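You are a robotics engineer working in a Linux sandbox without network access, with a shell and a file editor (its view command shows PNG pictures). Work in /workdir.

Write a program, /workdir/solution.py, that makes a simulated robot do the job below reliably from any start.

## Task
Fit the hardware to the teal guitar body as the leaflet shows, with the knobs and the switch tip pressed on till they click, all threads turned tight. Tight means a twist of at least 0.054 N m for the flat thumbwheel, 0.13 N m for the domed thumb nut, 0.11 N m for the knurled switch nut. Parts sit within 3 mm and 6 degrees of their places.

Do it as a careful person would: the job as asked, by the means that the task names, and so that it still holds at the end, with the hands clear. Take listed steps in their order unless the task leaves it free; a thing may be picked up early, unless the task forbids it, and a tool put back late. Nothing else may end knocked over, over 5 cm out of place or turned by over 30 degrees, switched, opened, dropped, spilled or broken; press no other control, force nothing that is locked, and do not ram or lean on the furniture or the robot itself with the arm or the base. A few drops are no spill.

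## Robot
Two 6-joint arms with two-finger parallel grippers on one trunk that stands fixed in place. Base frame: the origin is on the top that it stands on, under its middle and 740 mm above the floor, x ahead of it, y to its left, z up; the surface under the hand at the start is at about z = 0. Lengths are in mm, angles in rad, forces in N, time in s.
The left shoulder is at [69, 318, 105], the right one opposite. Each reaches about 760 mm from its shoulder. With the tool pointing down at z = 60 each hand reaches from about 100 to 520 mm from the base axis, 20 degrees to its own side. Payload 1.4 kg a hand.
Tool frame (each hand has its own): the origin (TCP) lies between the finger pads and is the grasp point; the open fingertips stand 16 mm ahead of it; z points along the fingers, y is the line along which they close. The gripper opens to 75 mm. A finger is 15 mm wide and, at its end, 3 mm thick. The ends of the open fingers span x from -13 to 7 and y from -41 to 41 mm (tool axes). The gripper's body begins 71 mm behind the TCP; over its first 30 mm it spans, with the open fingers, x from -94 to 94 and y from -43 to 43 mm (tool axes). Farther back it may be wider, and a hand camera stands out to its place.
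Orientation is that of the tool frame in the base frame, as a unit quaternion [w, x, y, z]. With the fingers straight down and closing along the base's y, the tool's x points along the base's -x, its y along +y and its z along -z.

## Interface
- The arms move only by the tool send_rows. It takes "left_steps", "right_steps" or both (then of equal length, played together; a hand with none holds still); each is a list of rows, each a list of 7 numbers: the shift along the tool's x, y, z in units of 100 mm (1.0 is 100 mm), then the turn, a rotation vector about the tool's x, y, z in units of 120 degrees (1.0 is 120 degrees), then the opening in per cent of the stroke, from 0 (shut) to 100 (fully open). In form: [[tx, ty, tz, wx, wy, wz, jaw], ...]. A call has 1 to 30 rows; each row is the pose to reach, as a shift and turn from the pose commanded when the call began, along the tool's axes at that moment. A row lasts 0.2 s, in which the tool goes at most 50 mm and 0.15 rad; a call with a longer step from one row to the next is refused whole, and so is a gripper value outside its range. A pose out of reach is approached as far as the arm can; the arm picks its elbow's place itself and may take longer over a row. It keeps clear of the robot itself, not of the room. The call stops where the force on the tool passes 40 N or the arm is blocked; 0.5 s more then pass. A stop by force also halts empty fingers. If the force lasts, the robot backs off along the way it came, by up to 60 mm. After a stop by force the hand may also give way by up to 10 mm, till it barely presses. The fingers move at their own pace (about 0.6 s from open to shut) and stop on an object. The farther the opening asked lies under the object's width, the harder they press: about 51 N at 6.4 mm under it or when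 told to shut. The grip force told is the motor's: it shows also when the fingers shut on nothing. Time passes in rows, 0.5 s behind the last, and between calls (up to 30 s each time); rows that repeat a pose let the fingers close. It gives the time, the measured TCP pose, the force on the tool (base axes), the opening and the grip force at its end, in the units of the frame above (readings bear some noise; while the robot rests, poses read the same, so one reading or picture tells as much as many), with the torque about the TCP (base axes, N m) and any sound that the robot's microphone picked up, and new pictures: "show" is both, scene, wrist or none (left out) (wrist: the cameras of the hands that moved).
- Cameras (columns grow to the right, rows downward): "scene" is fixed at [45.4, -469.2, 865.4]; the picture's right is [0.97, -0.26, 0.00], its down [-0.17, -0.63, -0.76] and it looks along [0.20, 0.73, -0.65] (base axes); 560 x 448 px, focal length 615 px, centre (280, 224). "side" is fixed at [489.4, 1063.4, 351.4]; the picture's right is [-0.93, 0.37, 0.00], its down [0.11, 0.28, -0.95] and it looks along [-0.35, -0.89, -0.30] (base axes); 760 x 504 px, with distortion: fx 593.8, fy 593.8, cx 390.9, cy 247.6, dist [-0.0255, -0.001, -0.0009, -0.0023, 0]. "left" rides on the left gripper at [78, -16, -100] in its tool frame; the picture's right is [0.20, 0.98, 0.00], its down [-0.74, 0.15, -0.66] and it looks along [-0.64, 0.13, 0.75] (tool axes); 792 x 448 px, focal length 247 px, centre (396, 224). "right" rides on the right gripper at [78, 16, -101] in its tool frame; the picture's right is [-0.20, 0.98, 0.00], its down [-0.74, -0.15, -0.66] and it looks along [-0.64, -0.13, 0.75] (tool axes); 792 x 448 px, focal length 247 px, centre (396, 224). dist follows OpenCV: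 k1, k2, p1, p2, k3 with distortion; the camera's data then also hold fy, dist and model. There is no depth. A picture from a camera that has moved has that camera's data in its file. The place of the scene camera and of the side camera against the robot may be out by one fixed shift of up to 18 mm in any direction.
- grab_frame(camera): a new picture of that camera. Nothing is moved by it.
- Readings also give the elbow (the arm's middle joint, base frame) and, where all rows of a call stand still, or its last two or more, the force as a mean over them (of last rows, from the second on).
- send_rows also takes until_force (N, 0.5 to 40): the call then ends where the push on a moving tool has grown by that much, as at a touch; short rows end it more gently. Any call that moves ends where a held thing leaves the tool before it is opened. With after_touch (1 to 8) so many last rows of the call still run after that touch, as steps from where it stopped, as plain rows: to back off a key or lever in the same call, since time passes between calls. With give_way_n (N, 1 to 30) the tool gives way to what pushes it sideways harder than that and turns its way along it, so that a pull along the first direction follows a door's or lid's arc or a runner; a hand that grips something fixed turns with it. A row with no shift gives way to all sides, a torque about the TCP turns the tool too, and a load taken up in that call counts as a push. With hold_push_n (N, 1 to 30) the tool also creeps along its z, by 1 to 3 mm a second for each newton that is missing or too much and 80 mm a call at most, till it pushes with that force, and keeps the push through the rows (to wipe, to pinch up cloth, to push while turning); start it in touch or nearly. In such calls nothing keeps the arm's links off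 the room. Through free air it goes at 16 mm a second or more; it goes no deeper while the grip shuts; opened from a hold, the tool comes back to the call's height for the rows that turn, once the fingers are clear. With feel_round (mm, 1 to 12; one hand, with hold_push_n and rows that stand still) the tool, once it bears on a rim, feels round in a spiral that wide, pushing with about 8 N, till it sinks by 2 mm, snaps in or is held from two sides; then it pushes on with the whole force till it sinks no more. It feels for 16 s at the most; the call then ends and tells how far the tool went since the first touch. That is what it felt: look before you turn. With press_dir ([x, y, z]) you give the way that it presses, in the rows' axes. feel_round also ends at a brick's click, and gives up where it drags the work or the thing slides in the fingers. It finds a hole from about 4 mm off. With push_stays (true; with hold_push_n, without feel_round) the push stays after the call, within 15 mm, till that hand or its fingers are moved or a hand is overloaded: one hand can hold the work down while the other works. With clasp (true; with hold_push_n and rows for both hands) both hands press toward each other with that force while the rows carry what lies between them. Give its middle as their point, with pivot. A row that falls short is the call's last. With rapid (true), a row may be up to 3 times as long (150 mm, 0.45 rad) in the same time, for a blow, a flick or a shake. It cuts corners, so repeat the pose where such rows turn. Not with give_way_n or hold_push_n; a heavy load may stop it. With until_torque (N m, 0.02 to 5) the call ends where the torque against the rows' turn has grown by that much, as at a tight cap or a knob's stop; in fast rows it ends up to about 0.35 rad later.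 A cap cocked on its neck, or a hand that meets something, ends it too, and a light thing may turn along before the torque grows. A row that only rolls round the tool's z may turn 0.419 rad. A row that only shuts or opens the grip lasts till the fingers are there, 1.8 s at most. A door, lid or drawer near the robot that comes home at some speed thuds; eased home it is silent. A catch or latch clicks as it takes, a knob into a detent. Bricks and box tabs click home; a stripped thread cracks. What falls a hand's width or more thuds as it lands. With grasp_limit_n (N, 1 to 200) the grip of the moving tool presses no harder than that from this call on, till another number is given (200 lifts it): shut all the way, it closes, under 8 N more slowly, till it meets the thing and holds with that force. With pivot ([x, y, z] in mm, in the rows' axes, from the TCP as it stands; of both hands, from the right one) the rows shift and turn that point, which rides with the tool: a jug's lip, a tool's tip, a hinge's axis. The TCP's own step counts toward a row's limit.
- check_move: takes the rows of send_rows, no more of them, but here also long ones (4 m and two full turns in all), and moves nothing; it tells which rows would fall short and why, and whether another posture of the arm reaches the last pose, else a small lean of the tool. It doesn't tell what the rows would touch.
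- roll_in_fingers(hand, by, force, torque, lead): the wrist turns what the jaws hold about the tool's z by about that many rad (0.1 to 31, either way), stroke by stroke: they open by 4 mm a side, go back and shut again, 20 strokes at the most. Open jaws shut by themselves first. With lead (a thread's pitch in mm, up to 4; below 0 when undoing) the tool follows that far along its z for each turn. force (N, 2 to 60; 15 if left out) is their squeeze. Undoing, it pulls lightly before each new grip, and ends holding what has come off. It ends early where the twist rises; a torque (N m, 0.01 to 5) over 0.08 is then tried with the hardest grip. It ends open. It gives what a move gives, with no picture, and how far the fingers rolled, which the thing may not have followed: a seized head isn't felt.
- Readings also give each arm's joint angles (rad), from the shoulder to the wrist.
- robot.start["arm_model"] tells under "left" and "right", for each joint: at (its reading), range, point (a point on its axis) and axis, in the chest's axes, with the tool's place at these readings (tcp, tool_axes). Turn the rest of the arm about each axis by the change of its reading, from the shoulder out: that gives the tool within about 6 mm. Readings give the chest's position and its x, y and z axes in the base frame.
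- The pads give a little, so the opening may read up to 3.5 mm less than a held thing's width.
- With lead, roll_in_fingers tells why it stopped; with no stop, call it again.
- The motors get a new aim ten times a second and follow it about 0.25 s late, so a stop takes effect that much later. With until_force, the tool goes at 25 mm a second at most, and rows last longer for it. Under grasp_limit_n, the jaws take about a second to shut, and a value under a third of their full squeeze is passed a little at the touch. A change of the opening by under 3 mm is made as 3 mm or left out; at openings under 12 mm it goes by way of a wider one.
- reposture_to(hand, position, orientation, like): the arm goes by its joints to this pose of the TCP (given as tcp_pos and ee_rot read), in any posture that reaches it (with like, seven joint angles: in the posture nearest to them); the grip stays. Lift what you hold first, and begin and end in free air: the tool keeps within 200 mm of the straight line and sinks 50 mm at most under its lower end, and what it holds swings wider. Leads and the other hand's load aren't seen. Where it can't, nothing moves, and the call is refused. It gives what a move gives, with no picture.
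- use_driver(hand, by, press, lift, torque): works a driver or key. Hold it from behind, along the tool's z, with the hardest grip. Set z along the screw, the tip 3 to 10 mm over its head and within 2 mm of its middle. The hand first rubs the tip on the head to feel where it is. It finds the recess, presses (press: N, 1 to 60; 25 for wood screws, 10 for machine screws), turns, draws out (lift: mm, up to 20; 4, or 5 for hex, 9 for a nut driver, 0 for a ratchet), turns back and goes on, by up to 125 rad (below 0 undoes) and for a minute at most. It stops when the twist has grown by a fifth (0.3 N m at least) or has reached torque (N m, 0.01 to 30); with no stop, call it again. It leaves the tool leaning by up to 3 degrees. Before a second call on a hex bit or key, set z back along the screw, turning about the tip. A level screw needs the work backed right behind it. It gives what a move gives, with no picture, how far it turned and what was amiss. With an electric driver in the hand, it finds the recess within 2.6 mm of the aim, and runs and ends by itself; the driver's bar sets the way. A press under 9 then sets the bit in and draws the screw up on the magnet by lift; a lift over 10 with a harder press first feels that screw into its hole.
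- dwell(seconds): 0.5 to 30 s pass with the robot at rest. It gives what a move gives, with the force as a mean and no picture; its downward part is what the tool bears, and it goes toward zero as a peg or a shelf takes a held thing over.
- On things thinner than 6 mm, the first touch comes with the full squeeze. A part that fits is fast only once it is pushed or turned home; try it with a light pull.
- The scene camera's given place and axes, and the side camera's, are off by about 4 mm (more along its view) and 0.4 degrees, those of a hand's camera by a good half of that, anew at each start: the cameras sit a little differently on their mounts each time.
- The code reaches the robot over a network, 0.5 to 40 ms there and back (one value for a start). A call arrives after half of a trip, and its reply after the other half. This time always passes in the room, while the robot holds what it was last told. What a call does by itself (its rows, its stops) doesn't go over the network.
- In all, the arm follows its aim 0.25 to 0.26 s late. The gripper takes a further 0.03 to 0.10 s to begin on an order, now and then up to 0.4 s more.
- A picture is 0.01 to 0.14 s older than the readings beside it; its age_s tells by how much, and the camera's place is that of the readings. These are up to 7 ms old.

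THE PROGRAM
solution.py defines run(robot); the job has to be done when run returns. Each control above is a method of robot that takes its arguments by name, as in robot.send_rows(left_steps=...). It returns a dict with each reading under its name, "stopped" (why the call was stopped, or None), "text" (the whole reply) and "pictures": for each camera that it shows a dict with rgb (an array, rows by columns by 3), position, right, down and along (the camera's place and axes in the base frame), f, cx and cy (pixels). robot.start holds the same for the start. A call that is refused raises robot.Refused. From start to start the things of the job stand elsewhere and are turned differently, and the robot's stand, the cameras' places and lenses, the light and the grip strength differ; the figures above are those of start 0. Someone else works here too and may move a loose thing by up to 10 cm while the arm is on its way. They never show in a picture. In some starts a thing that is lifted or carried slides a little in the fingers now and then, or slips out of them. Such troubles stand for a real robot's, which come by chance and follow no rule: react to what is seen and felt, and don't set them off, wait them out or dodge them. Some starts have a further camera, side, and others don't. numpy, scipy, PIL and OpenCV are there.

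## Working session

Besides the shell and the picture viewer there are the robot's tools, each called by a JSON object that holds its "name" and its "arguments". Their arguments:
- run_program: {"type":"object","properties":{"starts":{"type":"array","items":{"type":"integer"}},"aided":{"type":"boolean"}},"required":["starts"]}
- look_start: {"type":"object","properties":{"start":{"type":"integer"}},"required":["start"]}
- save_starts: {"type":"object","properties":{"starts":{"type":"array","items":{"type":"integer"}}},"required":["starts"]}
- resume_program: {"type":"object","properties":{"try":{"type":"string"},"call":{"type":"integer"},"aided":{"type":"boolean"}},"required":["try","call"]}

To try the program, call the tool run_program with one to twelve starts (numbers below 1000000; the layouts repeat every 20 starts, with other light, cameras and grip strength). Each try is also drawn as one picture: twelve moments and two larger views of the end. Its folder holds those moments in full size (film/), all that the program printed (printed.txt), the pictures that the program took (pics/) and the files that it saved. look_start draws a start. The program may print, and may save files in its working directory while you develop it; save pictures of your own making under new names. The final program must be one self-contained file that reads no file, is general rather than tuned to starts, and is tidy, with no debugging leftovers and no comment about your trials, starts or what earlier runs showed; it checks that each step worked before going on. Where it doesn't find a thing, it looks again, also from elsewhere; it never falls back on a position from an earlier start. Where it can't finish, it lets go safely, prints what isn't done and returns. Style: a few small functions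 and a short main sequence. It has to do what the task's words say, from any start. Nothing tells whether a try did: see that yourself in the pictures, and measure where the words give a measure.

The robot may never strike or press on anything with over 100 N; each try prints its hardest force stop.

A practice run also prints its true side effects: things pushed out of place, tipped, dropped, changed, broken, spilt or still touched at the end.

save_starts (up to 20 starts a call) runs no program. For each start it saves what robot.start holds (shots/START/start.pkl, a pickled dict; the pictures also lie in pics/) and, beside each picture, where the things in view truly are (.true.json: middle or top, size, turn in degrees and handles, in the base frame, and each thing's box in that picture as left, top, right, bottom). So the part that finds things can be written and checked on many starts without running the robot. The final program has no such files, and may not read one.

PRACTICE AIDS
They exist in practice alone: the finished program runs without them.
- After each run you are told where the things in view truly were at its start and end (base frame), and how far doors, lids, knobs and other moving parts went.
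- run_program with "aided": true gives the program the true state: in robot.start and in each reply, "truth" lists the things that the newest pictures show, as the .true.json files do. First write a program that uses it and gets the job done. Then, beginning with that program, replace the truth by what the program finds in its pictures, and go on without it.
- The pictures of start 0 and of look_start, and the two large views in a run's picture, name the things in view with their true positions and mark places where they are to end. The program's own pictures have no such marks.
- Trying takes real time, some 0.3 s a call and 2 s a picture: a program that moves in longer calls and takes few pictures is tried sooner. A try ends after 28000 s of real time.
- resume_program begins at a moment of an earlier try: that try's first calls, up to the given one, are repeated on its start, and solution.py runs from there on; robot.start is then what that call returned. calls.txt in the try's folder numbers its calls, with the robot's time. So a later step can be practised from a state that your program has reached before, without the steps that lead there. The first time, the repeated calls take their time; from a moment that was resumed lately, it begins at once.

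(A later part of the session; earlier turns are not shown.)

```bash
cd /workdir; cat src/40_arm.py
```

```text
# ------------------------------------------------------------------ arms

JOINTS = [0, 1, 3, 4, 5, 6]
STROKE = 75.0
ROW_UNITS = np.r_[[100] * 3, rad([120] * 3)]
TRAVEL_HEIGHT, HOVER = 110.0, 36.0
SWING_RADIUS = 430.0    # within which a hand and its load pass clear of the leaflet
BERTH = 12.0
MAST_ROOM = 75.0        # between the mast on the origin and the middle of a forearm or wrist
LEAST_BEND = 0.55       # rad; with a straighter elbow the hand wanders
PARKING = {'left': 40, 'right': 0}
LINK_MASSES = np.array([0, 1.5, 1.0, 0.5, 0.4, 0.8])
# Joint offsets, sag per N m, the hand's seat and the arm's foot, as far as they are likely to be off.
LIKELY_ERRORS = np.r_[rad([2] * 6), rad([0.3] * 6), spread(0.5, 0.5, 0.5, 0.3, 0.3), spread(0.5, 0.5, 0.5, 0.1, 0.1)]


def squared(pose):
    """The pose with exactly square axes."""
    left, _, right = np.linalg.svd(pose[:3, :3])
    return np.block([[left @ right, pose[:3, 3:]], [pose[3]]])


class Arm:
    """One arm. Its poses are true ones: the errors of its readings are allowed for."""
    clicked = False     # whether the robot has heard a click since the last part was set on its place

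    def __init__(self, robot, side):
        self.robot, self.side, self.reply = robot, side, robot.start
        model, chest = robot.start['arm_model'][side], np.array(robot.start['chest position'])
        self.zero, self.limits, self.pivots, self.axes = (np.array(model[key], float)[JOINTS]
                                                          for key in ('at', 'range', 'point', 'axis'))
        self.pivots += chest
        self.limits[2, 0] = LEAST_BEND
        self.flange = shift(*model['tcp'] + chest)
        self.flange[:3, :3] = np.transpose(model['tool_axes'])
        self.flange = squared(self.flange) @ inv(TCP)
        picture = robot.start['pictures'][side]
        camera = shift(*picture['position'])
        camera[:3, :3] = np.c_[picture['right'], picture['down'], picture['along']]
        self.mount = inv(self.reading) @ squared(camera)
        self.errors = np.zeros(len(LIKELY_ERRORS))
        self.opening, self.partner = STROKE, None
        self.table = 0.0    # the height at which its fingertips meet the bench
        self.load = None    # the part that it holds, in the hand's frame
        self.taken = None   # the pose in which it took that

    joints = property(lambda self: np.array(self.reply[self.side + '_joint angles'])[JOINTS])
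    gap = property(lambda self: self.reply[self.side + '_finger_gap'])
    force = property(lambda self: np.array(self.reply[self.side + '_contact_force']))
    reading = property(lambda self: self.chain(self.joints)[0])
    hand = property(lambda self: self.hand_at(self.joints))
    foot = property(lambda self: self.pivots[0, :2])

    def chain(self, joints):
        """The hand's pose, the joints' axes and points on them, as the robot reckons them."""
        pose, axes, pivots = np.eye(4), [], []
        for angle, axis, pivot in zip(joints - self.zero, self.axes, self.pivots):
            axes.append(pose[:3, :3] @ axis)
            pivots.append(apply(pose, pivot))
            step = twist([0, 0, 0, *axis * angle])
            step[:3, 3] = pivot - step[:3, :3] @ pivot
            pose = pose @ step
        return pose @ self.flange, np.array(axes), np.array(pivots)

    def hand_at(self, joints):
        offsets, sag, seat, foot = self.errors.reshape(4, 6)
        pose, axes, pivots = self.chain(joints)
        centres = (pivots + np.vstack([pivots[1:], apply(pose, [-10, 0, 75])])) / 2
        levers = np.triu(np.ones((6, 6))) * LINK_MASSES
        moments = levers @ centres - levers.sum(1)[:, None] * pivots
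        torques = (axes * np.cross(moments, [0, 0, -9.81e-3])).sum(1)
        pose = self.chain(joints + offsets + sag * torques)[0] @ twist(seat)
        return shift(*self.foot) @ twist(foot) @ shift(*-self.foot) @ pose

    def joints_for(self, goal, margin=0.0):
        """Joint readings that put the hand at a pose, or None if it is out of reach."""
        if norm(goal[:2, 3] - self.foot) > 680:
            return None
        out = bearing(goal[:2, 3] - self.foot)
        roll = (bearing(goal[:3, 0]) - out + 180) % 360 - 180
        joints = np.array([rad(out) * self.axes[0, 2], 0.5, 1.4, 1.2, 1.57, rad(roll) * np.sign(self.axes[5, 2])])
        for _ in range(25):
            pose, (_, axes, pivots) = self.hand_at(joints), self.chain(joints)
            error = np.r_[goal[:3, 3] - pose[:3, 3], 200 * untwist(goal @ inv(pose))[3:]]
            if norm(error) < 0.05:
                inside = (joints > self.limits[:, 0] + margin) & (joints < self.limits[:, 1] - margin)
                return joints if inside.all() else None
            slopes = np.c_[np.cross(axes, pose[:3, 3] - pivots), 200 * axes].T
            step = np.linalg.solve(slopes.T @ slopes + 10 * np.eye(6), slopes.T @ error)
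            joints = joints + step / max(1, abs(step).max() / 0.4)
        return None

    def underside(self, goal, opening):
        """Points on the hand at a pose, and under its wrist."""
        wrist = [disc(35, z - 42, x, y)[::5] for x, y, z in self.chain(self.solve(goal))[2][3:]]
        return np.vstack([apply(goal, hand_points(opening)), *wrist])

    def to_robot(self, pose):
        """The way from a pose to the nearest thing of the robot's that stands on the bench."""
        return min((foot - pose[:2, 3] for foot in (self.foot, self.partner.foot, np.zeros(2))), key=norm)

    def from_mast(self, joints):
        """The room to spare between the mast and the arm, from its elbow on."""
        pivots = self.chain(joints + self.errors[:6])[2]
        return norm(np.linspace(pivots[2:-1, :2], pivots[3:, :2], 12), axis=2).min() - MAST_ROOM

    def rows(self, start, poses):
        moves = [np.zeros(6)]
        for pose in poses:
            move = untwist(inv(start @ TCP) @ pose @ TCP)
            if norm(move[3:] - moves[-1][3:]) > np.pi:
                move[3:] *= 1 - 2 * np.pi / norm(move[3:])
            moves.append(move)
        return [[*map(float, move / ROW_UNITS), self.opening / STROKE * 100] for move in moves[1:]]

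    def play(self, waypoints, step=47, **options):
        """Command straight lines through poses, given as the robot reckons them, in rows no longer than step.
        The arm keeps its present lag."""
        poses = [self.reading]
        for waypoint in waypoints:
            poses += line(poses[-1], waypoint, step, 0.42 if options.get('rapid') else 0.14)
        for first in range(0, len(poses) - 1, 30):
            rows = self.rows(poses[first], poses[first + 1:first + 31])
            try:
                self.reply = self.robot.send_rows(**{self.side + '_steps': rows}, **options)
            except self.robot.Refused as refusal:
                raise Trouble(f'a move was refused: {refusal}')
            Arm.clicked |= any(sound in self.reply['text'] for sound in ('snap', 'click'))
            if self.reply['stopped'] and 'until_torque' in options and 'torque' in self.reply['stopped']:
                return
            if self.reply['stopped']:
                raise Trouble(f"the {self.side} hand {self.reply['stopped']}")
            if 'leant on' in self.reply['text']:
                raise Cramped(f'the {self.side} arm has touched something')
            if 'would meet' in self.reply['text'] and norm((self.reading - poses[:first + 31][-1])[:3, 3]) > 12:
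                raise Cramped(f'the robot is in the way of its {self.side} hand')

    def solve(self, goal):
        joints = self.joints_for(goal, -0.2)
        if joints is None:
            raise Trouble('a pose is out of reach')
        return joints

    def reckoned(self, goal):
        return self.chain(self.solve(goal))[0]

    def move(self, *goals, step=30, **options):
        """Go through poses in straight lines."""
        self.play([self.reckoned(goal) for goal in goals], step, **options)

    def slant(self, goal):
        """A small turn of every joint that raises the hand 9 mm over a pose, and tilts it as little as that allows."""
        joints = self.solve(goal)
        pose, axes, pivots = self.chain(joints)
        tilts = np.array(list(itertools.product(span(4), repeat=3)))
        slopes = np.c_[np.cross(axes, pose[:3, 3] - pivots), axes].T
        turns = np.linalg.solve(slopes, np.c_[np.zeros_like(tilts) + [0, 0, 9], rad(tilts)].T).T
        beyond = np.maximum(self.limits[:, 0] - joints - 3 * turns, joints + 3 * turns - self.limits[:, 1]).max(1)
        least = np.minimum(np.degrees(abs(turns)).min(1), 0.8)
        return turns[np.argmax(least - norm(tilts, axis=1) / 20 - 9 * np.maximum(beyond + 0.02, 0))]

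    def steer(self, aim, sight):
        """Come down on a pose from above. Every joint keeps turning one way, so that its friction stays the same,
        and the aim is corrected by sight on the way."""
        slant = self.slant(aim())
        self.swing(self.solve(aim()) + 3 * slant)
        for share, rows in ((2, 2), (1, 4), (0.35, 4), (0, 3)):
            route = np.linspace(self.joints, self.solve(aim()) + share * slant, rows + 1)
            self.play([self.chain(joints)[0] for joints in route[1:]])
            if 0 < share < 2:
                sight()
        log('    off', show(inv(aim()) @ self.hand))

    def berth(self, goal):
        """How far the hand stays from meeting the robot itself if it comes down on a pose: BERTH at most,
        and minus infinity if it cannot get there."""
        way, stages = self.to_robot(goal) / norm(self.to_robot(goal)), []
        for nearer, height in ((0, HOVER), (0, 6), (0, 0), (BERTH / 3, 0), (BERTH / 1.5, 0), (BERTH, 0)):
            pose = shift(*nearer * way) @ (poised(goal, height) if height else goal)
            stages.append(self.joints_for(pose, 0 if nearer else 0.04))
            if stages[-1] is None:
                return -np.inf
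        room = min(BERTH, *map(self.from_mast, stages[:3]))
        if room < 0:
            return -np.inf
        if not self.partner.load:
            self.partner.park()
        try:
            route = [*np.linspace(self.over(self.hand), self.over(goal), 6), *stages]
            rows = self.rows(self.reading, [self.chain(joints)[0] for joints in route])
            text = self.robot.check_move(**{self.side + '_steps': rows})['text']
        except (Trouble, self.robot.Refused):
            return -np.inf
        short = re.search(r'short: row (\d+)', text)
        if not short or 'the other arm' in text and self.partner.load:
            return room
        return min(room, {10: 0, 11: BERTH / 3, 12: BERTH / 1.5}.get(int(short[1]), -np.inf))

    def set_fingers(self, opening):
        self.opening = opening
        self.play([self.reading])

    def get_ready(self, opening):
        self.rise()
        self.set_fingers(opening)

    def bearing_down(self, force):
        return dict(hold_push_n=force, press_dir=(-(self.hand @ TCP)[2, :3]).tolist())

    def press(self, force, rows):
        """Sink till the hand bears down with a force."""
        self.play([self.reading] * rows, **self.bearing_down(force))

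    def swing(self, joints):
        """Go by the joints, without dipping on the way."""
        start, poses = self.joints, [self.reading]
        low, high = self.chain(start)[0], self.chain(joints)[0]
        route = []
        for share in np.linspace(0, 1, 121)[1:]:
            between = start + share * (joints - start)
            pose = self.chain(between)[0]
            dip = low[2, 3] + share * (high[2, 3] - low[2, 3]) - pose[2, 3]
            between[1] -= max(dip, 0) / max(norm(pose[:2, 3] - self.foot), 150)
            route.append(self.chain(between)[0])
        for pose, following in zip(route, route[1:]):
            if len(line(poses[-1], following, 24 if self.load else 45, 0.138)) > 1:
                poses.append(pose)
        self.play(poses[1:] + [high])

    def lift(self, height):
        """Draw the hand back along its fingers, as far as the robot itself leaves room."""
        with contextlib.suppress(Cramped):
            self.swing(self.aloft(self.hand @ shift(z=height)))

    def rise(self):
        """Go up to the height for travelling; and away from the robot itself, if that is in the way."""
        with contextlib.suppress(Trouble):
            if self.hand[2, 3] < HOVER - 10:
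                self.lift(HOVER - self.hand[2, 3])
        try:
            if self.hand[2, 3] < TRAVEL_HEIGHT - 10:
                self.swing(self.over(self.hand))
        except Cramped:
            way = self.to_robot(self.hand)
            self.swing(self.over(shift(*-100 * way / norm(way)) @ self.hand))

    def park(self):
        """Leave the middle of the bench to the other arm."""
        if (PARKING[self.side] - bearing(self.hand[:2, 3] - self.foot)) * np.sign(self.foot[1]) > 10:
            self.cross(self.aloft(shift(*self.foot, TRAVEL_HEIGHT) @ turn(PARKING[self.side]) @ shift(280)))

    def travel(self, joints):
        """Go through free air, with the other arm out of the way."""
        if self.from_mast(joints) < 0:
            raise Cramped(f'the mast is in the way of the {self.side} arm')
        self.partner.park()
        self.cross(joints)

    def cross(self, joints):
        """Rise and swing across the bench, drawn in if it is a long way round."""
        self.rise()
        if abs(joints[0] - self.joints[0]) > 0.15:
            for pose in (self.hand, self.hand_at(joints)):
                out = pose[:2, 3] - self.foot
                if norm(out) > SWING_RADIUS + 35:
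                    self.swing(self.aloft(shift(*out * (SWING_RADIUS / norm(out) - 1)) @ pose))
        self.swing(joints)

    def over(self, goal):
        """Joints for travelling over a pose, or beside it if it is close to the arm's foot."""
        out = goal[:2, 3] - self.foot
        return self.aloft(shift(*out * max(0, 200 / norm(out) - 1), TRAVEL_HEIGHT - goal[2, 3]) @ goal)

    def go_over(self, goal):
        self.travel(self.over(goal))

    def aloft(self, goal):
        """Joints that hold the hand at a pose, leaning and rolling as much as that takes."""
        for pose, lean in itertools.product((goal, upright(goal)), [*range(0, 60, 4), *range(-4, -30, -4)]):
            joints = self.joints_for(pointed(pose, goal[:2, 3] - self.foot, lean), np.r_[[0.04] * 5, -2])
            if joints is not None:
                return np.clip(joints, self.limits[:, 0] + 0.04, self.limits[:, 1] - 0.04)
        raise Trouble('a pose is out of reach')

    def look(self):
        return View(self.robot.grab_frame(camera=self.side)['pictures'][self.side], self)
```

```bash
cd /workdir; cat src/70_fetch.py
```

```text
# ------------------------------------------------------------------ fetching parts

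# Where the left hand looks for parts from: distance and direction from the arm's foot, roll and stoop.
STATIONS = [(300, 0, -90), (250, -15, -90), (200, -30, -110), (270, -50, -45), (360, -70, -15, 20), (360, -70, 30, 20),
            (200, -60, -45), (175, -50, 0, 20), (200, -45, 0), (380, -25, 0), (250, -15, 45), (175, 0, 0, 20),
            (230, 5, 45), (200, 30, 110), (320, 45, 60), (350, 30, 45), (400, 15, 0), (200, 45, -45), (175, 50, 0, 20)]


@dataclass
class Bench:
    """What is known of the workplace."""
    arms: list
    body: np.ndarray
    leaflet: np.ndarray                          # the left end of its foot; it leans back along x
    loose: list = field(default_factory=list)    # parts that lie about
    fitted: dict = field(default_factory=dict)   # for the steps begun, their parts in the body's frame
    ground: list = field(default_factory=list)   # points that are known to be on the bench
    missed: list = field(default_factory=list)   # poses from which a hand did not get a part
    awkward: list = field(default_factory=list)  # parts as they lay when they had to be moved first

    def body_outline(self):
        return apply(self.body, np.pad(BODY_OUTLINE, ((0, 0), (0, 1))))[:, :2]

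    def from_body(self, points):
        """How far points lie from the body, as seen from above."""
        flat = apply(inv(self.body), points).reshape(-1, 3)
        return np.reshape([-cv2.pointPolygonTest(BODY_OUTLINE, (x, y), True) - BODY_ROUNDING for x, y, _ in flat],
                          np.shape(points)[:-1])

    def from_leaflet(self, points):
        x, y, z = apply(inv(self.leaflet), points).T
        return np.maximum(0.58 * z - x, y)

    def room(self, points, but=None):
        """The least distance between the points of a hand and the things round it."""
        pegs = [Part(TIP, shift(*at, 10)) for at in [SWITCH, *POSTS, *STUDS]] + [Part(TIP, shift(*at, -4)) for at in POTS]
        things = [part for part in self.loose if part is not but]
        things += [Part(part.kind, self.body @ part.pose) for part in [*self.fitted.values(), *pegs]]
        gaps = [self.from_leaflet(points)]
        if points[:, 2].min() < BODY_HEIGHT - 15:
            gaps.append(np.maximum(self.from_body(points), points[:, 2] - BODY_HEIGHT))
        return np.min(gaps + [np.maximum(part.distance(points), points[:, 2] - part.top) for part in things])

    def note(self, sightings):
        """Add parts that were seen to the known ones."""
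        self.loose = sift([part for part in sightings if self.from_leaflet(part.pose[:3, 3]) > 15
                           and self.from_body(part.pose[:3, 3]) > 0] + self.loose)
        self.ground += [part.place for part in self.loose if part.score > 0.85]
        for part in self.loose:
            part.pose = upright(part.pose)


def survey(bench, kinds, round_number):
    """Look over the bench for parts; every round looks from other places."""
    arm, sightings = bench.arms[0], []
    arm.get_ready(STROKE)
    for radius, out, *turns in STATIONS:
        with contextlib.suppress(Trouble):
            view = look_from(arm, radius + 12 * np.sin(2 * round_number), out + 9 * np.sin(round_number), *turns)
            sightings += parts_in(view, kinds, min(0.62, 0.67 - 0.05 * round_number))
    bench.loose = [part for part in bench.loose if part.kind not in kinds]
    bench.note(sightings)


def find(bench, kind):
    for round_number in range(1, 5):
        for part in bench.loose:
            if part.kind in rests_of(kind):
                return part
        if round_number < 4:
            survey(bench, rests_of(kind), round_number)
    raise Lost(f'the {kind.name} was not found')


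def strays(bench, views, kind, area):
    """Parts of a kind that some views show in an area, on the bench or on the body, however they lie."""
    known = [Part(part.kind, bench.body @ part.pose) for part in bench.fitted.values()] + bench.loose
    for view, rest, on_body in itertools.product(views, rests_of(kind), (False, True)):
        for part in matches(view, rest, shift(*area[:2, 3], BODY_HEIGHT) if on_body else area, (130, 130)):
            if (part.score > 0.6 and (bench.from_body(part.pose[:3, 3]) < 0) == on_body
                    and all(other.distance(part.pose[:3, 3]) > 0 for other in known)
                    and (on_body or has_finish(view, rest, inv(view.camera) @ part.pose))):
                yield seen_in_all(views, part)


def look_round(bench, arm, kind, heading=(0, 0, 0)):
    """Look from several sides for a part that has gone astray near a hand.
    If it lies on its side, a likely heading tells one end from the other."""
    area, views = shift(*arm.hand[:2, 3], arm.table), []
    arm.get_ready(STROKE)
    for ahead, roll in ((0, 0), (-20, 80), (60, 0), (-20, -80), (-60, 0)):
        with contextlib.suppress(Trouble):
            joints = arm.over(area @ turn(bearing(area[:2, 3] - arm.foot) + roll) @ shift(ahead))
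            if bench.from_leaflet(apply(arm.hand_at(joints), hand_points(STROKE))).min() > 15:
                arm.travel(joints)
                views.append(arm.look())
    found = [part for part in strays(bench, views, kind, area) if part.score > 0.5]
    found.sort(key=lambda part: 0.1 * (part.kind.tipped == 90 and part.pose[:3, 0] @ heading < 0) - part.merit)
    log('    dropped', [(part.kind.tipped, *part.pose[:3, 3].round().tolist(), round(float(part.score), 2)) for part in found[:12]])
    bench.loose[:0] = found[:1]


def opening_for(kind):
    return kind.size[1] + 14


def grips(bench, arm, part, leans):
    """Poses of a hand round a part, with a fingertip level with its foot, each with its awkwardness.
    The hand is tipped back and aside by one of some pairs of angles."""
    kind, outward, opening = part.kind, part.place - arm.foot, opening_for(part.kind)
    places = (0, -25, 25) if kind.size[0] > 3 * kind.size[1] else (0,)
    for roll, along, (back, aside) in itertools.product(range(0, 360, 15 if kind.round else 180), places, leans):
        roll += back + aside if kind.round else 0   # so that neighbouring leans try rolls in between
        sideways = abs(np.sin(rad(aside)))
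        hand = part.pose @ shift(along, 0, sideways * opening / 2) @ turn(roll) @ turn(aside, (1, 0, 0)) @ leant(back)
        away = abs((bearing(hand[:3, 0]) - bearing(outward) + 180) % 360 - 180)
        if away < 118 and norm(outward) < 680 and sideways * (kind.size[1] + 7) < kind.size[2] - 2:
            crowding = np.exp(-bench.room(apply(hand, hand_points(opening)), part) / 2.5)
            misses = sum(norm(untwist(inv(miss) @ hand) / spread(15, 15, 15, 8, 20)) < 1 for miss in bench.missed)
            yield 60 * sideways + 50 * crowding + 12 * misses + abs(along) / 2 + away / 60, hand


def can_turn_over(kind, held):
    """Whether a hand stays off the bench when it stands a part on its edge."""
    return apply(kind.on_edge() @ inv(held), GRIPPER)[:, 2].min() > 2


def good_grip(bench, arm, part, lean):
    """The best pose of a hand, tipped back by lean, for taking a part; or None.
    A part that has fallen over is taken in such a way that the hand can turn it over."""
    kind = part.kind
    leans = [lean] if not kind.tipped else [36, -36] if kind.small else [0]
    choices = [(cost, hand) for cost, hand in grips(bench, arm, part, [(back, 0) for back in leans])
               if cost < 18 and (not kind.tipped or can_turn_over(kind, inv(hand) @ part.pose))]
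    return next((hand for _, hand in sorted(choices, key=lambda choice: choice[0]) if arm.berth(hand) == BERTH), None)


def any_grip(bench, part):
    """An arm that gets at a part, with its fingers pointing outward or in under the robot; and the pose of its hand."""
    choices = []
    for arm in bench.arms:
        arm.get_ready(opening_for(part.kind))
        way = arm.to_robot(part.pose) if norm(part.place - arm.foot) < 400 else part.place - arm.foot
        choices += [(cost + tilt(hand), arm, hand) for cost, hand in
                    grips(bench, arm, part, itertools.product(span(36, 6), span(30, 6))) if hand[:2, 2] @ way <= 0]
    least, best = 130, None
    for cost, arm, hand in sorted(choices, key=lambda choice: choice[0]):
        if cost < least:
            cost += 4 * (BERTH - arm.berth(hand))
        if cost < least:
            least, best = cost, (arm, hand)
    if best is None:
        bench.loose.remove(part)
        raise Trouble(f'the {part.kind.name} is out of reach')
    return best


def see_standing(view, part, reach):
    """Bring up to date where a part stands, given its height."""
    kind = part.kind
    rough = view.snap(kind, inv(view.camera) @ part.pose, span(reach), span(reach))
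    fit = view.fit(kind.shape, rough, spread(1, 1, 0.01, 0.01, 0.01 if kind.round else 2), (3, 2, 2))
    log('    part', show(view.camera @ fit.pose), 'like %.2f' % view.likeness(kind, fit.pose))
    if view.likeness(kind, fit.pose) < 0.4:
        raise Trouble(f'the {kind.name} is no longer where it was')
    part.pose = upright(view.camera @ fit.pose)


def spot_again(view, part):
    """Look for a part where it was last seen."""
    kind, height = part.kind, part.pose[2, 3]
    nudged = view.camera @ view.snap(kind, inv(view.camera) @ part.pose, span(12, 1), span(12, 1))
    near = [seen for seen in [match(view, kind, nudged), *matches(view, kind, shift(*part.pose[:3, 3]), (75, 75))]
            if norm(seen.place - part.place) < max(20, kind.size[0] / 3) and seen.score > 0.5]
    if not near:
        raise Trouble(f'the {kind.name} is no longer where it was')
    best = max(near, key=lambda seen: seen.score).pose
    turned = 0 if kind.round else (bearing(best[:3, 0]) - bearing(part.pose[:3, 0]) + 90) % 180 - 90
    log('    spot', show(best), 'score %.2f moved' % max(seen.score for seen in near), best[:2, 3] - part.place, turned)
    part.pose = shift(*best[:2, 3], height) @ turn(bearing(part.pose[:3, 0]) + turned)


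def lowest_tip(arm):
    return apply(arm.hand, [(x, y * arm.gap / 2, 0) for x in (-6, 6) for y in (-1, 1)])[:, 2].min()


def land_round(arm, part, grip):
    """Set the open fingertips down on both sides of a part, on what it stands on."""
    kind, level = part.kind, part.pose[2, 3]
    arm.move(*[poised(part.pose @ grip, max(HOVER, kind.size[2] + 10))] * 3, step=20)
    view = arm.look()
    spot_again(view, part)
    sightline = part.pose[:3, 3] - view.camera[:3, 3]
    for attempt in range(5):
        for height, step in ((kind.size[2] + 12, 10), (max(kind.size[2] + 2, 12), 8), (6, 6)):
            arm.move(poised(part.pose @ grip, height), step=step)
        arm.press(3, 5)
        if lowest_tip(arm) > level + 5:
            arm.press(5, 5)
        landed = lowest_tip(arm) < level + max(7, 0.45 * kind.size[2]) + 2 * attempt
        if landed:
            part.pose[:3, 3] += sightline * (lowest_tip(arm) - part.pose[2, 3]) / sightline[2]
        see_standing(arm.look(), part, 6)
        off = (inv(part.pose @ grip) @ arm.hand)[:2, 3]
        log('    landed', landed, off)
        if landed and norm(off) < (3.5 if kind.round else 5):
            return
        arm.lift(kind.size[2] + 14)
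    raise Trouble(f'the fingers do not get round the {kind.name}')


def close_on(arm, part, grip, height):
    """Shut the fingers on a part, at a height over its foot; returns how it should lie in the hand."""
    kind, on_bench = part.kind, part.pose[2, 3] < BODY_HEIGHT / 2
    if on_bench:
        part.pose[2, 3] = arm.table
    land_round(arm, part, grip)
    raised = shift(z=height) @ arm.hand
    for _ in range(3):
        if raised[2, 3] - arm.hand[2, 3] > 1.2:
            arm.move(raised, step=5)
    held = inv(arm.hand) @ part.pose
    arm.set_fingers(0)
    least = 3 if kind.tipped else kind.size[1] - 4.6
    if not least < arm.gap < kind.size[1] + 2 + abs(held[1, 2]) * kind.size[2]:
        raise Trouble(f'the fingers missed the {kind.name}')
    if on_bench:
        arm.table = (arm.table + part.pose[2, 3]) / 2
    if height:
        arm.press(3, 3)
        held[2, 3] = (inv(arm.hand) @ part.pose)[2, 3] - 0.6
    held = turn(np.degrees(np.arcsin(held[1, 2])), (1, 0, 0)) @ held
    return shift(y=-held[1, 3]) @ held @ turn(90 - (bearing(held[:3, 0]) + 90) % 180)


def take(bench, arm, part, hand, height=0):
    """Pick a part up."""
    arm.go_over(hand)
    bench.loose.remove(part)
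    try:
        arm.load = Part(part.kind, close_on(arm, part, inv(part.pose) @ hand, height))
    except Trouble:
        bench.missed.append(hand)
        arm.set_fingers(opening_for(part.kind))
        look_round(bench, arm, part.kind)
        raise
    arm.taken = arm.hand
    arm.lift(HOVER)


def see_load(arm, view, tolerance=1.2):
    """How a part lies in the hand. It may have shifted along the pads, but by no more than a tolerance."""
    load = arm.load
    rough = view.snap(load.kind, inv(arm.mount) @ load.pose, span(4), [0])
    fit = view.fit(load.kind.shape, rough, spread(1, 0.25, 0.01, 0.01, 0.01 if load.kind.round else 0.4), (3, 2, 2))
    log('    held', load.pose[:3, 3], show(arm.mount @ fit.pose), 'like %.2f sup %.2f' % (view.likeness(load.kind, fit.pose), fit.support))
    pose = arm.mount @ fit.pose
    if view.likeness(load.kind, fit.pose) < 0.3 or norm(pose[:3, 3] - load.pose[:3, 3]) > tolerance:
        raise Trouble(f'the {load.kind.name} slid in the fingers')
    return pose


def let_go(arm, opening):
    arm.load = None
    arm.set_fingers(opening)
    arm.lift(30)


def free_spots(bench, kind, arms):
    """Poses on the bench with room for a part, in easy reach of some arms; the best first."""
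    ground = cv2.convexHull(np.float32([*bench.ground, *bench.body_outline(), bench.arms[0].foot, (0, 0)]))
    poses = np.array([shift(x, y) @ turn(yaw) for x in range(110, 420, 20) for y in range(-140, 600, 20)
                      if np.hypot(x, y) > 135 and all(200 < norm(arm.foot - [x, y]) < 425 for arm in arms)
                      and cv2.pointPolygonTest(ground, (x, y), True) > kind.size[0] / 2 + 10
                      for yaw in range(0, 360, 30)])
    sole = kind.footprint()[::3]
    soles = np.array([apply(pose, np.vstack([sole * [x, y, 1] for x in (1, 0.5, 0) for y in (1, 0)])) for pose in poses])
    shunned = bench.loose + [part for part in bench.awkward if part.kind is kind]
    free = np.hstack([bench.from_body(soles[:, :len(sole)]), *(part.distance(soles) for part in shunned)]).min(1)
    farthest = np.max([norm(poses[:, :2, 3] - arm.foot, axis=1) for arm in arms], axis=0)
    return poses[[k for k in np.argsort(abs(farthest - 280) / 20 - np.minimum(free, 35)) if free[k] > 12]]


def resting_pose(bench, giver, taker, lean):
    """The pose of a hand for standing its load on a free spot, from which an arm can take it well; or else for
    putting it back. A part that had fallen over is stood on an edge, so that it drops on to its next side."""
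    kind, held = giver.load.kind, giver.load.pose
    stances = [kind.on_edge(), shift()] if kind.tipped and can_turn_over(kind, held) else [shift()]
    for stance, pose in itertools.product(stances, free_spots(bench, kind, (giver, taker))):
        hand = pose @ stance @ inv(held)
        if (giver.joints_for(hand) is not None and bench.room(giver.underside(hand, opening_for(kind))) > 8
                and giver.berth(hand) == BERTH and good_grip(bench, taker, Part(kind, pose), lean) is not None):
            return shift(z=giver.table) @ hand
    return giver.taken


def hand_over(bench, giver, taker, lean=0):
    """Set a held part down for an arm to take."""
    kind, hand = giver.load.kind, resting_pose(bench, giver, taker, lean)
    giver.go_over(hand)
    giver.move(poised(hand, HOVER), shift(z=10) @ hand)
    for force in (5, 8, 11):
        giver.press(force, 6)
        if giver.hand[2, 3] < hand[2, 3] + 3:
            break
    pose = giver.hand @ giver.load.pose
    log('    set down', show(pose))
    let_go(giver, kind.size[1] + 9)
    if tilt(pose) > 30:
        look_round(bench, giver, kind, pose[:3, 0] * (1 if kind.tipped == 180 else -1))
    else:
        bench.loose.insert(0, Part(kind, upright(pose)))


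def fetch(bench, arm, kind, lean):
    """Get an upright part into a hand that is tipped back by lean, by way of a better spot if need be."""
    for _ in range(4):
        part = find(bench, kind)
        taker = bench.arms[0] if part.kind.tipped else arm
        taker.get_ready(opening_for(part.kind))
        giver, hand = taker, good_grip(bench, taker, part, lean)
        if hand is None:
            giver, hand = any_grip(bench, part)
            take(bench, giver, part, hand)
            bench.awkward.append(part)
        else:
            take(bench, taker, part, hand, part.kind.grip)
            if not part.kind.tipped:
                arm.load.pose = see_load(arm, arm.look(), 2.2)
                return
        hand_over(bench, giver, taker, lean)
    raise Trouble(f'the {kind.name} is not ready to be taken')
```

```bash
cd /workdir; cat src/60_parts.py src/80_fit.py src/90_main.py
```

```text
# ------------------------------------------------------------------ finding loose parts

CELL = 1.25


@functools.lru_cache(None)
def stencil(kind, yaw):
    """The grain of a part's face."""
    half = int(np.hypot(*kind.size[:2]) / 2 / CELL) + 4
    image = np.zeros((4 * (2 * half + 1),) * 2, np.float32)
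    for k, outline in enumerate(kind.face):
        corners = (apply(turn(yaw), outline)[:, 1::-1] / CELL + half) * 4 + 1.5
        cv2.fillConvexPoly(image, np.round(corners * 16).astype(np.int32), 0 if k else 1, shift=4)
    image = cv2.resize(cv2.GaussianBlur(image, (0, 0), 1.5), None, fx=0.25, fy=0.25, interpolation=cv2.INTER_AREA)
    lines = grain(image, 0.3)
    return lines / abs(lines).sum()


def likely_places(view, kind, area, reach):
    """Poses within reach of a level frame's origin at which a kind's face matches the view best."""
    xs, ys = (span(half, CELL) for half in reach)
    colour, seen = view.from_above(area @ shift(z=kind.face[0][0, 2]), xs, ys)
    lines = colour_grain(colour) * cv2.erode(seen.astype(np.uint8), np.ones((3, 3)))
    yaws = [0] if kind.round else range(0, 180, 4)
    size = [cv2.getOptimalDFTSize(n) for n in lines.shape]
    spectrum, matches = fft.fft2(lines.astype(np.complex64), size), []
    for yaw in yaws:
        half = len(stencil(kind, yaw)) // 2
        match = fft.ifft2(spectrum * fft.fft2(stencil(kind, yaw).astype(np.complex64), size).conj()).real
        matches.append(np.roll(match, (half, half), (0, 1))[:len(xs), :len(ys)])
    best, which = np.max(matches, axis=0), np.argmax(matches, axis=0)
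    peaks = np.argwhere((best == cv2.dilate(best, np.ones((9, 9)))) & (best > 0.4))
    peaks = sorted(peaks, key=lambda peak: -best[tuple(peak)])[:20 if kind.small else 5]
    return [area @ shift(xs[i], ys[j]) @ turn(yaws[which[i, j]] + flip)
            for i, j in peaks for flip in ((0, 180) if 0 < kind.tipped < 180 else (0,))]


@dataclass(eq=False)
class Part:
    kind: Kind
    pose: np.ndarray
    score: float = 1.0

    place = property(lambda self: self.pose[:2, 3])
    top = property(lambda self: self.pose[2, 3] + self.kind.size[2])

    @property
    def merit(self):
        """Its score, less a doubt if nothing but its outline tells that it has fallen over."""
        return self.score - (0 if self.kind.marks else self.kind.tipped / 600)

    def distance(self, points):
        """How far points lie from it, as seen from above."""
        local = abs(apply(inv(self.pose), points)[..., :2])
        half = np.array(self.kind.size[:2]) / 2
        return norm(local, axis=-1) - half[0] if self.kind.round else norm(np.maximum(local - half, 0), axis=-1)


def has_finish(view, kind, pose):
    """Whether a thing has a part's colour, and bare bench round it."""
    height = kind.size[2] if kind.tipped else kind.face[0][0, 2]
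    rim = kind.footprint(4)
    rim[:, 2] = np.where(rim[:, :2] @ inv(pose)[:2, 3] < 0, height, 0)
    face = kind.face[0] * [*(1 - 3.6 / np.ptp(kind.face[0], axis=0)[:2]), 1]
    rim, face = (view.project(pose, np.vstack([loop, (loop + np.roll(loop, 1, 0)) / 2])) for loop in (rim, face))
    if view.shows(face).mean() < 0.7 or view.shows(rim).mean() < 0.3:
        return False
    rim, face = (tones(sample(view.image, pixels[view.shows(pixels)])) for pixels in (rim, face))
    contrast = np.median(face, 0) - np.median(rim, 0)
    wooden = (abs(rim - view.bench_tones) < [0.8, 0.3, 0.09]).all(1).mean()
    return wooden > 0.6 and (contrast > kind.finish[0]).all() and (contrast < kind.finish[1]).all()


def match(view, kind, rough):
    """The part that fits a view best, near a rough pose."""
    pose = view.fit(kind.shape, inv(view.camera) @ rough, spread(2, 2, 0.7, 0.2, 2), (3, 2, 2)).pose
    return Part(kind, view.camera @ pose, view.likeness(kind, pose))


def matches(view, kind, area, reach):
    """Things in an area that have the outlines of a kind of part."""
    return [match(view, kind, rough) for rough in likely_places(view, kind, area, reach)]


def seen_in_all(views, part):
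    """A part, scored by all the views that show its place."""
    scores = [match(view, part.kind, part.pose).score for view in views
              if view.shows(view.project(inv(view.camera) @ part.pose, part.kind.volume())).mean() > 0.8]
    return Part(part.kind, upright(part.pose), sum(scores) / max(len(scores), 1.5))


def parts_in(view, kinds, least_score):
    """The parts that a view shows standing on the bench."""
    ahead = min(150, view.camera[2, 3] * np.tan(rad(tilt(view.camera))) - 50)
    area = shift(*view.camera[:2, 3]) @ turn(bearing(view.camera[:3, 2])) @ shift(ahead)
    return [part for kind in kinds for part in matches(view, kind, area, (160, 280))
            if part.score > least_score and has_finish(view, kind, inv(view.camera) @ part.pose)]


def sift(sightings):
    """One part for each thing that was seen, the likeliest first. Big parts rule out small ones in their place."""
    def evidence(part):
        return part.merit + norm([other.merit for other in sightings
                                  if other.kind is part.kind and norm(other.place - part.place) < 12], 8)

    parts = []
    for part in sorted(sightings, key=lambda part: -evidence(part) - 0.2 * np.log(np.prod(part.kind.size))):
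        if all(other.distance(part.pose[:3, 3]) > 8 and part.distance(other.pose[:3, 3]) > 8 for other in parts):
            parts.append(part)
    return sorted(parts, key=lambda part: -evidence(part))


# ------------------------------------------------------------------ fitting parts to the body

FIRST_TURN = 120
SCREW_LEAN = 12.0     # brings the wrist over the fingertips, so that the arm stays still while the hand turns
SCREW_REACH = 445.0   # further out, the hand wanders as it turns


def see_body(bench, arm, covered=()):
    """Bring the body's pose up to date by a look at its features, of which parts may cover some."""
    view = arm.look()
    hidden = view.hidden.copy()
    if arm.load:
        view.hide([arm.load.kind.volume()], inv(arm.mount) @ arm.load.pose)
    screens = [apply(part.pose, part.kind.volume()) for part in [*bench.fitted.values(), *covered]]
    guess = inv(view.camera) @ shift(*bench.body[:2, 3], BODY_HEIGHT) @ turn(bearing(bench.body[:3, 0]))
    fit = view.fit(CAVITIES + PEGS, guess, spread(3, 3, 1.5, 0.5, 1), (8, 6, 4, 3, 2, 2), screens, True)
    log('    body', show(view.camera @ fit.pose), 'edges %d sup %.2f' % (fit.edges, fit.support))
    if fit.support < 0.5:
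        fit = max(fit, fit_body(view, spot_body(view), screens), key=lambda fit: fit.support)
        log('    BODY', show(view.camera @ fit.pose), 'edges %d sup %.2f' % (fit.edges, fit.support))
    if fit.support < 0.4 or fit.edges < 25:
        raise Trouble('the body is not seen clearly')
    bench.body, view.hidden = view.camera @ fit.pose, hidden
    return view


def placing(bench, arm, step, held):
    """How easily an arm puts a part in its place, and the turn of the part about the vertical that suits it best."""
    yaws = np.arange(0, 360, 12 if step.kind.round else 180)
    ease = np.full(len(yaws), -1.0)
    for k, yaw in enumerate(yaws):
        hand = bench.body @ step.pose(step.entry + 5) @ turn(yaw) @ inv(held)
        out = hand[:2, 3] - arm.foot
        joints = arm.joints_for(hand) if hand[:2, 0] @ out > -0.5 * norm(out) and norm(out) < 560 else None
        if joints is not None:
            ease[k] = min((joints - arm.limits[:, 0]).min(), (arm.limits[:, 1] - joints).min())
    if step.starts_on_top:
        ease = np.min([np.roll(ease, k) for k in range(FIRST_TURN // 12 + 1)], axis=0)
    return ease.max(), yaws[ease.argmax()]


def choose_arm(bench, step):
    """The arm for a step, and how far its hand has to be tipped back to reach."""
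    place = apply(bench.body, [*step.at, 0])[:2]
    arms = sorted(bench.arms, key=lambda arm: max(norm(place - arm.foot), SCREW_REACH) if step.torque else 0)
    for lean, arm in itertools.product((0, SCREW_LEAN, 20), arms):
        if placing(bench, arm, step, inv(shift(z=step.kind.grip) @ leant(lean)))[0] > 0.06:
            return arm, lean
    raise Trouble(f'the place of the {step.kind.name} is out of reach')


def load_on_body(bench, arm, step):
    """Where the held part is, from its place on the body's top."""
    return (inv(bench.body @ step.pose(0)) @ arm.hand @ arm.load.pose)[:3, 3]


def catches(bench, arm, step):
    """Start a held nut on its thread, and try it with a light pull; a longer one if it has hardly gone in."""
    axis = shift(*(arm.hand @ arm.load.pose)[:3, 3])
    poses = [axis @ turn(-angle) @ inv(axis) @ arm.hand for angle in range(8, FIRST_TURN + 1, 8)]
    arm.move(*poses, **arm.bearing_down(3))
    see_body(bench, arm)
    before = load_on_body(bench, arm, step)
    arm.move(shift(z=14 if before[2] < step.entry - 0.6 else 23) @ arm.hand, step=3.6)
    see_body(bench, arm)
    log('    pull', before, load_on_body(bench, arm, step))
    return load_on_body(bench, arm, step)[2] - before[2] < 2.2


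def goes_on(bench, arm, step):
    """Whether a part that has been set down on its place has found its peg or cavity."""
    depth = step.entry - load_on_body(bench, arm, step)[2]
    if step.starts_on_top:
        return depth > -1.3 and catches(bench, arm, step)
    if step.clicks or not 1 < depth < 3.5:
        return depth > 1
    arm.press(5, 4)
    return step.entry - load_on_body(bench, arm, step)[2] > 3.5


def likeliest_offset(misses, play):
    """Where a part with some play most likely goes on, from where it is seen to belong, after some misses."""
    grid = np.array(list(itertools.product(span(4), repeat=2)))
    belief = (1 + norm(grid, axis=1) ** 2) ** -2
    for miss in misses:
        belief *= 1 - 0.9 * np.exp(-(norm(grid - miss, axis=1) / play) ** 4)
    return grid[(np.exp(-norm(grid[:, None] - grid, axis=2) ** 2 / 1.6) @ belief).argmax()]


def insert(bench, arm, step):
    """Carry the held part to its place, and try till it goes on there."""
    yaw = placing(bench, arm, step, arm.load.pose)[1]
    log('    ease', *placing(bench, arm, step, arm.load.pose))
    misses, play = [], 0.45 if step.kind is JACK else 1.1

    def aim():
        place = bench.body @ step.pose(step.entry + 3) @ shift(*likeliest_offset(misses, play))
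        return place @ turn(yaw) @ inv(arm.load.pose)

    def sight():
        see_load(arm, see_body(bench, arm))

    arm.go_over(aim())
    arm.load.pose = see_load(arm, see_body(bench, arm), 1.5)
    while len(misses) < 12:
        arm.steer(aim, sight)
        Arm.clicked = False
        arm.press(4, 4)
        see_body(bench, arm)
        offset = load_on_body(bench, arm, step)[:2]
        log('    AT', likeliest_offset(misses, play), load_on_body(bench, arm, step))
        if goes_on(bench, arm, step):
            return
        misses.append(offset)
    raise Trouble(f'the {step.kind.name} does not go on')


def lower(bench, arm, step):
    """Let a part down as far as the hand can go with it."""
    for _ in range(4):
        before = load_on_body(bench, arm, step)[2]
        if before < max(step.seat, -step.kind.grip) + 2 or arm.clicked:
            return
        arm.press(5, int(np.clip((before - step.seat) / 2, 3, 10)))
        log('    at', load_on_body(bench, arm, step))
        if before - load_on_body(bench, arm, step)[2] < 1:
            return


def click_on(arm):
    """Press ever harder, till there is a click."""
    for force in (9, 15, 22, 30, 30):
        if not arm.clicked:
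            arm.press(force, 6)
            log('    at', arm.hand[2, 3], arm.force)
    if not arm.clicked:
        with contextlib.suppress(Trouble):
            arm.move(shift(z=-8) @ arm.hand, step=2)
    arm.press(2, 8)


def press_home(bench, arm, step):
    """Press on the top of a part that stands on its place, with the fingertips."""
    kind = step.kind
    arm.opening = {RING: 40, WASHER: 20}.get(kind, 0)
    under = shift(z=-kind.size[2])
    yaw = placing(bench, arm, step, under @ leant(-SCREW_LEAN))[1]
    arm.go_over(bench.body @ step.pose(0) @ turn(yaw))
    see_body(bench, arm)
    hand = step.pose(step.entry + 3) @ turn(yaw) @ inv(under) @ leant(SCREW_LEAN)
    arm.steer(lambda: bench.body @ hand, lambda: see_body(bench, arm))
    arm.press(8, 9)
    if step.clicks:
        click_on(arm)
    let_go(arm, arm.opening)


def stroke_of(bench, arm, step):
    """The longest clockwise series of hand poses round a nut that an arm can go through."""
    centre = apply(bench.body, [*step.at, step.seat + 0.3 * step.kind.size[2] + 0.7])
    outward = bearing(centre[:2] - arm.foot)
    poses = [shift(*centre) @ turn(outward - roll) @ leant(SCREW_LEAN) for roll in span(112, 16)]
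    runs = itertools.groupby(poses, key=lambda pose: arm.joints_for(pose, 0.025) is not None)
    stroke = max((list(run) for reachable, run in runs if reachable), key=len, default=[])
    if len(stroke) < 4:
        raise Trouble(f'the place of the {step.kind.name} is out of reach')
    return stroke


def screw(bench, arm, step):
    """Run a nut down its thread, stroke by stroke, till it is tight."""
    nut, turned, stops = Part(step.kind, step.pose(step.seat + 2)), 0, 0
    arm.load = None
    while turned < 10 * 360:
        stroke = stroke_of(bench, arm, step)
        here = np.argmin([norm(untwist(inv(pose) @ arm.hand)[3:]) for pose in stroke])
        arm.set_fingers(step.kind.size[1] + 11)
        arm.move(*[shift(z=3) @ pose for pose in stroke[here:0:-1]], stroke[0], rapid=True)
        see_body(bench, arm, [nut])
        stroke = stroke_of(bench, arm, step)
        for _ in range(3):
            off = (inv(stroke[0]) @ arm.hand)[:3, 3]
            log('    off', off)
            if norm(off[:2]) > 10:
                raise Trouble(f'the fingers have strayed from the {step.kind.name}')
            if (abs(off) < [2.5, 3, 1.3]).all():
                break
            arm.move(stroke[0], step=1.5)
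        arm.set_fingers(0)
        if abs(arm.gap + 1.5 - step.kind.size[1]) > 3.5:
            raise Trouble(f'the {step.kind.name} came off')
        before = arm.joints[5]
        arm.move(*stroke[1:], rapid=True, until_torque=1.6 * step.torque + 0.05)
        last = np.degrees(abs(arm.joints[5] - before))
        turned, stops = turned + last, stops + 1 if arm.reply['stopped'] else 0
        log('    turned', last, turned, arm.reply[arm.side + '_wrist_torque'], show(inv(bench.body @ step.pose(0)) @ arm.hand))
        if stops > 1 and last < 30:
            return
    raise Trouble(f'the {step.kind.name} does not get tight')


def screw_again(bench, arm, step):
    """Come down round a nut that is on its thread, and screw it tight."""
    arm.opening = step.kind.size[1] + 11
    arm.go_over(stroke_of(bench, arm, step)[0])
    see_body(bench, arm)
    arm.steer(lambda: stroke_of(bench, arm, step)[0], lambda: see_body(bench, arm))
    screw(bench, arm, step)
    let_go(arm, step.kind.size[1] + 9)


def seen_height(bench, view, step):
    """How well a view shows a part on its place, and at what height."""
    kind, found = step.kind, []
    play = 0.3 if kind.round else 0.7
    for height in np.arange(step.seat, step.entry + 3, 2.5):
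        shape = [np.maximum(solid, [-999, -999, -height]) for solid in kind.shape]
        guess = inv(view.camera) @ bench.body @ step.pose(height)
        pose = view.fit(shape, guess, spread(play, play, 1.5, 1, 0.01 if kind.round else 1), (3, 2, 2)).pose
        found.append((view.agreement(shape, pose).mean(), (inv(bench.body) @ view.camera @ pose)[2, 3]))
    log('    sits', np.array(found).T)
    return max(found)


# ------------------------------------------------------------------ the job

def put_on(bench, arm, step):
    """Put the held part on its place and make it fast there."""
    insert(bench, arm, step)
    bench.fitted[step] = Part(step.kind, step.pose(step.seat))
    try:
        if not step.starts_on_top:
            lower(bench, arm, step)
        if step.clicks:
            click_on(arm)
        if step.torque:
            screw(bench, arm, step)
    finally:
        let_go(arm, step.kind.size[1] + 9)


def hover(bench, arm, step, roll):
    place = apply(bench.body, [*step.at, 0])[:2]
    arm.go_over(shift(*place) @ turn(bearing(place - arm.foot) + roll))


def inspect(bench, arm, step):
    """The height at which a part stands on its place. A doubtful look is repeated from other sides."""
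    looks = [seen_height(bench, see_body(bench, arm), step)]
    for roll in (50, -50):
        match, height = looks[-1]
        if match > 0.6 and height < step.seat + 3:
            return height
        hover(bench, arm, step, roll)
        looks.append(seen_height(bench, see_body(bench, arm), step))
    match, height = max(looks)
    if match < 0.5:
        del bench.fitted[step]
        look_round(bench, arm, step.kind)
        raise Trouble(f'the {step.kind.name} is not on its place')
    return height


def is_home(bench, arm, step):
    return inspect(bench, arm, step) < step.seat + 3 and (arm.clicked or not step.clicks)


def fit_part(bench, step):
    """Do one step of the leaflet, or what is left of it, and check it."""
    arm, lean = choose_arm(bench, step)
    log('    arm', arm.side, lean)
    if step in bench.fitted:
        hover(bench, arm, step, 0)
        if is_home(bench, arm, step) and not step.torque:
            return
        (screw_again if step.torque else press_home)(bench, arm, step)
    else:
        if not arm.load:
            fetch(bench, arm, step.kind, lean)
            checkpoint(bench, step)
        put_on(bench, arm, step)
    if not is_home(bench, arm, step):
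        raise Trouble(f'the {step.kind.name} is not home')


def free_hands(bench):
    """Stand on the bench what a hand still holds, and open the fingers."""
    for arm in bench.arms:
        if arm.load:
            arm.set_fingers(0)
        if arm.load and arm.gap > 2:
            hand_over(bench, arm, arm)
        elif arm.load:
            kind, arm.load = arm.load.kind, None
            look_round(bench, arm, kind)
        elif arm.opening == 0:
            let_go(arm, min(arm.gap + 9, STROKE))


def persist(action, tries):
    """Do something, and begin it anew as long as it runs into trouble."""
    for _ in range(tries):
        try:
            return action()
        except Trouble as trouble:
            log('TROUBLE', trouble)
            reason = trouble
    raise Lost(reason)


def do_step(bench, step):
    free_hands(bench)
    fit_part(bench, step)


def set_up(arms):
    """Find the body, the leaflet behind it and the parts."""
    body = study_body(arms[::-1], find_body(arms))
    bench = Bench(arms, body, body @ LEAFLET_FOOT)
    calibrated(bench)
    survey(bench, KINDS, 0)
    return bench


def withdraw(arms, bench):
    """Put down what is still held, and take the hands clear."""
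    with contextlib.suppress(Lost):
        if bench:
            persist(lambda: free_hands(bench), 3)
    for arm in arms:
        with contextlib.suppress(Lost):
            persist(arm.rise, 3)


def run(robot):
    arms = [Arm(robot, 'left'), Arm(robot, 'right')]
    arms[0].partner, arms[1].partner = arms[::-1]
    bench, done = None, set()
    try:
        bench = persist(lambda: set_up(arms), 2)
        for step in LEAFLET + CHECKED_AGAIN:
            checkpoint(bench, step)
            done.discard(step)
            persist(lambda: do_step(bench, step), 12)
            done.add(step)
    except Lost as reason:
        print(f'Stopped because {reason}. Not fitted:', ', '.join(step.kind.name for step in LEAFLET if step not in done))
    withdraw(arms, bench)
```

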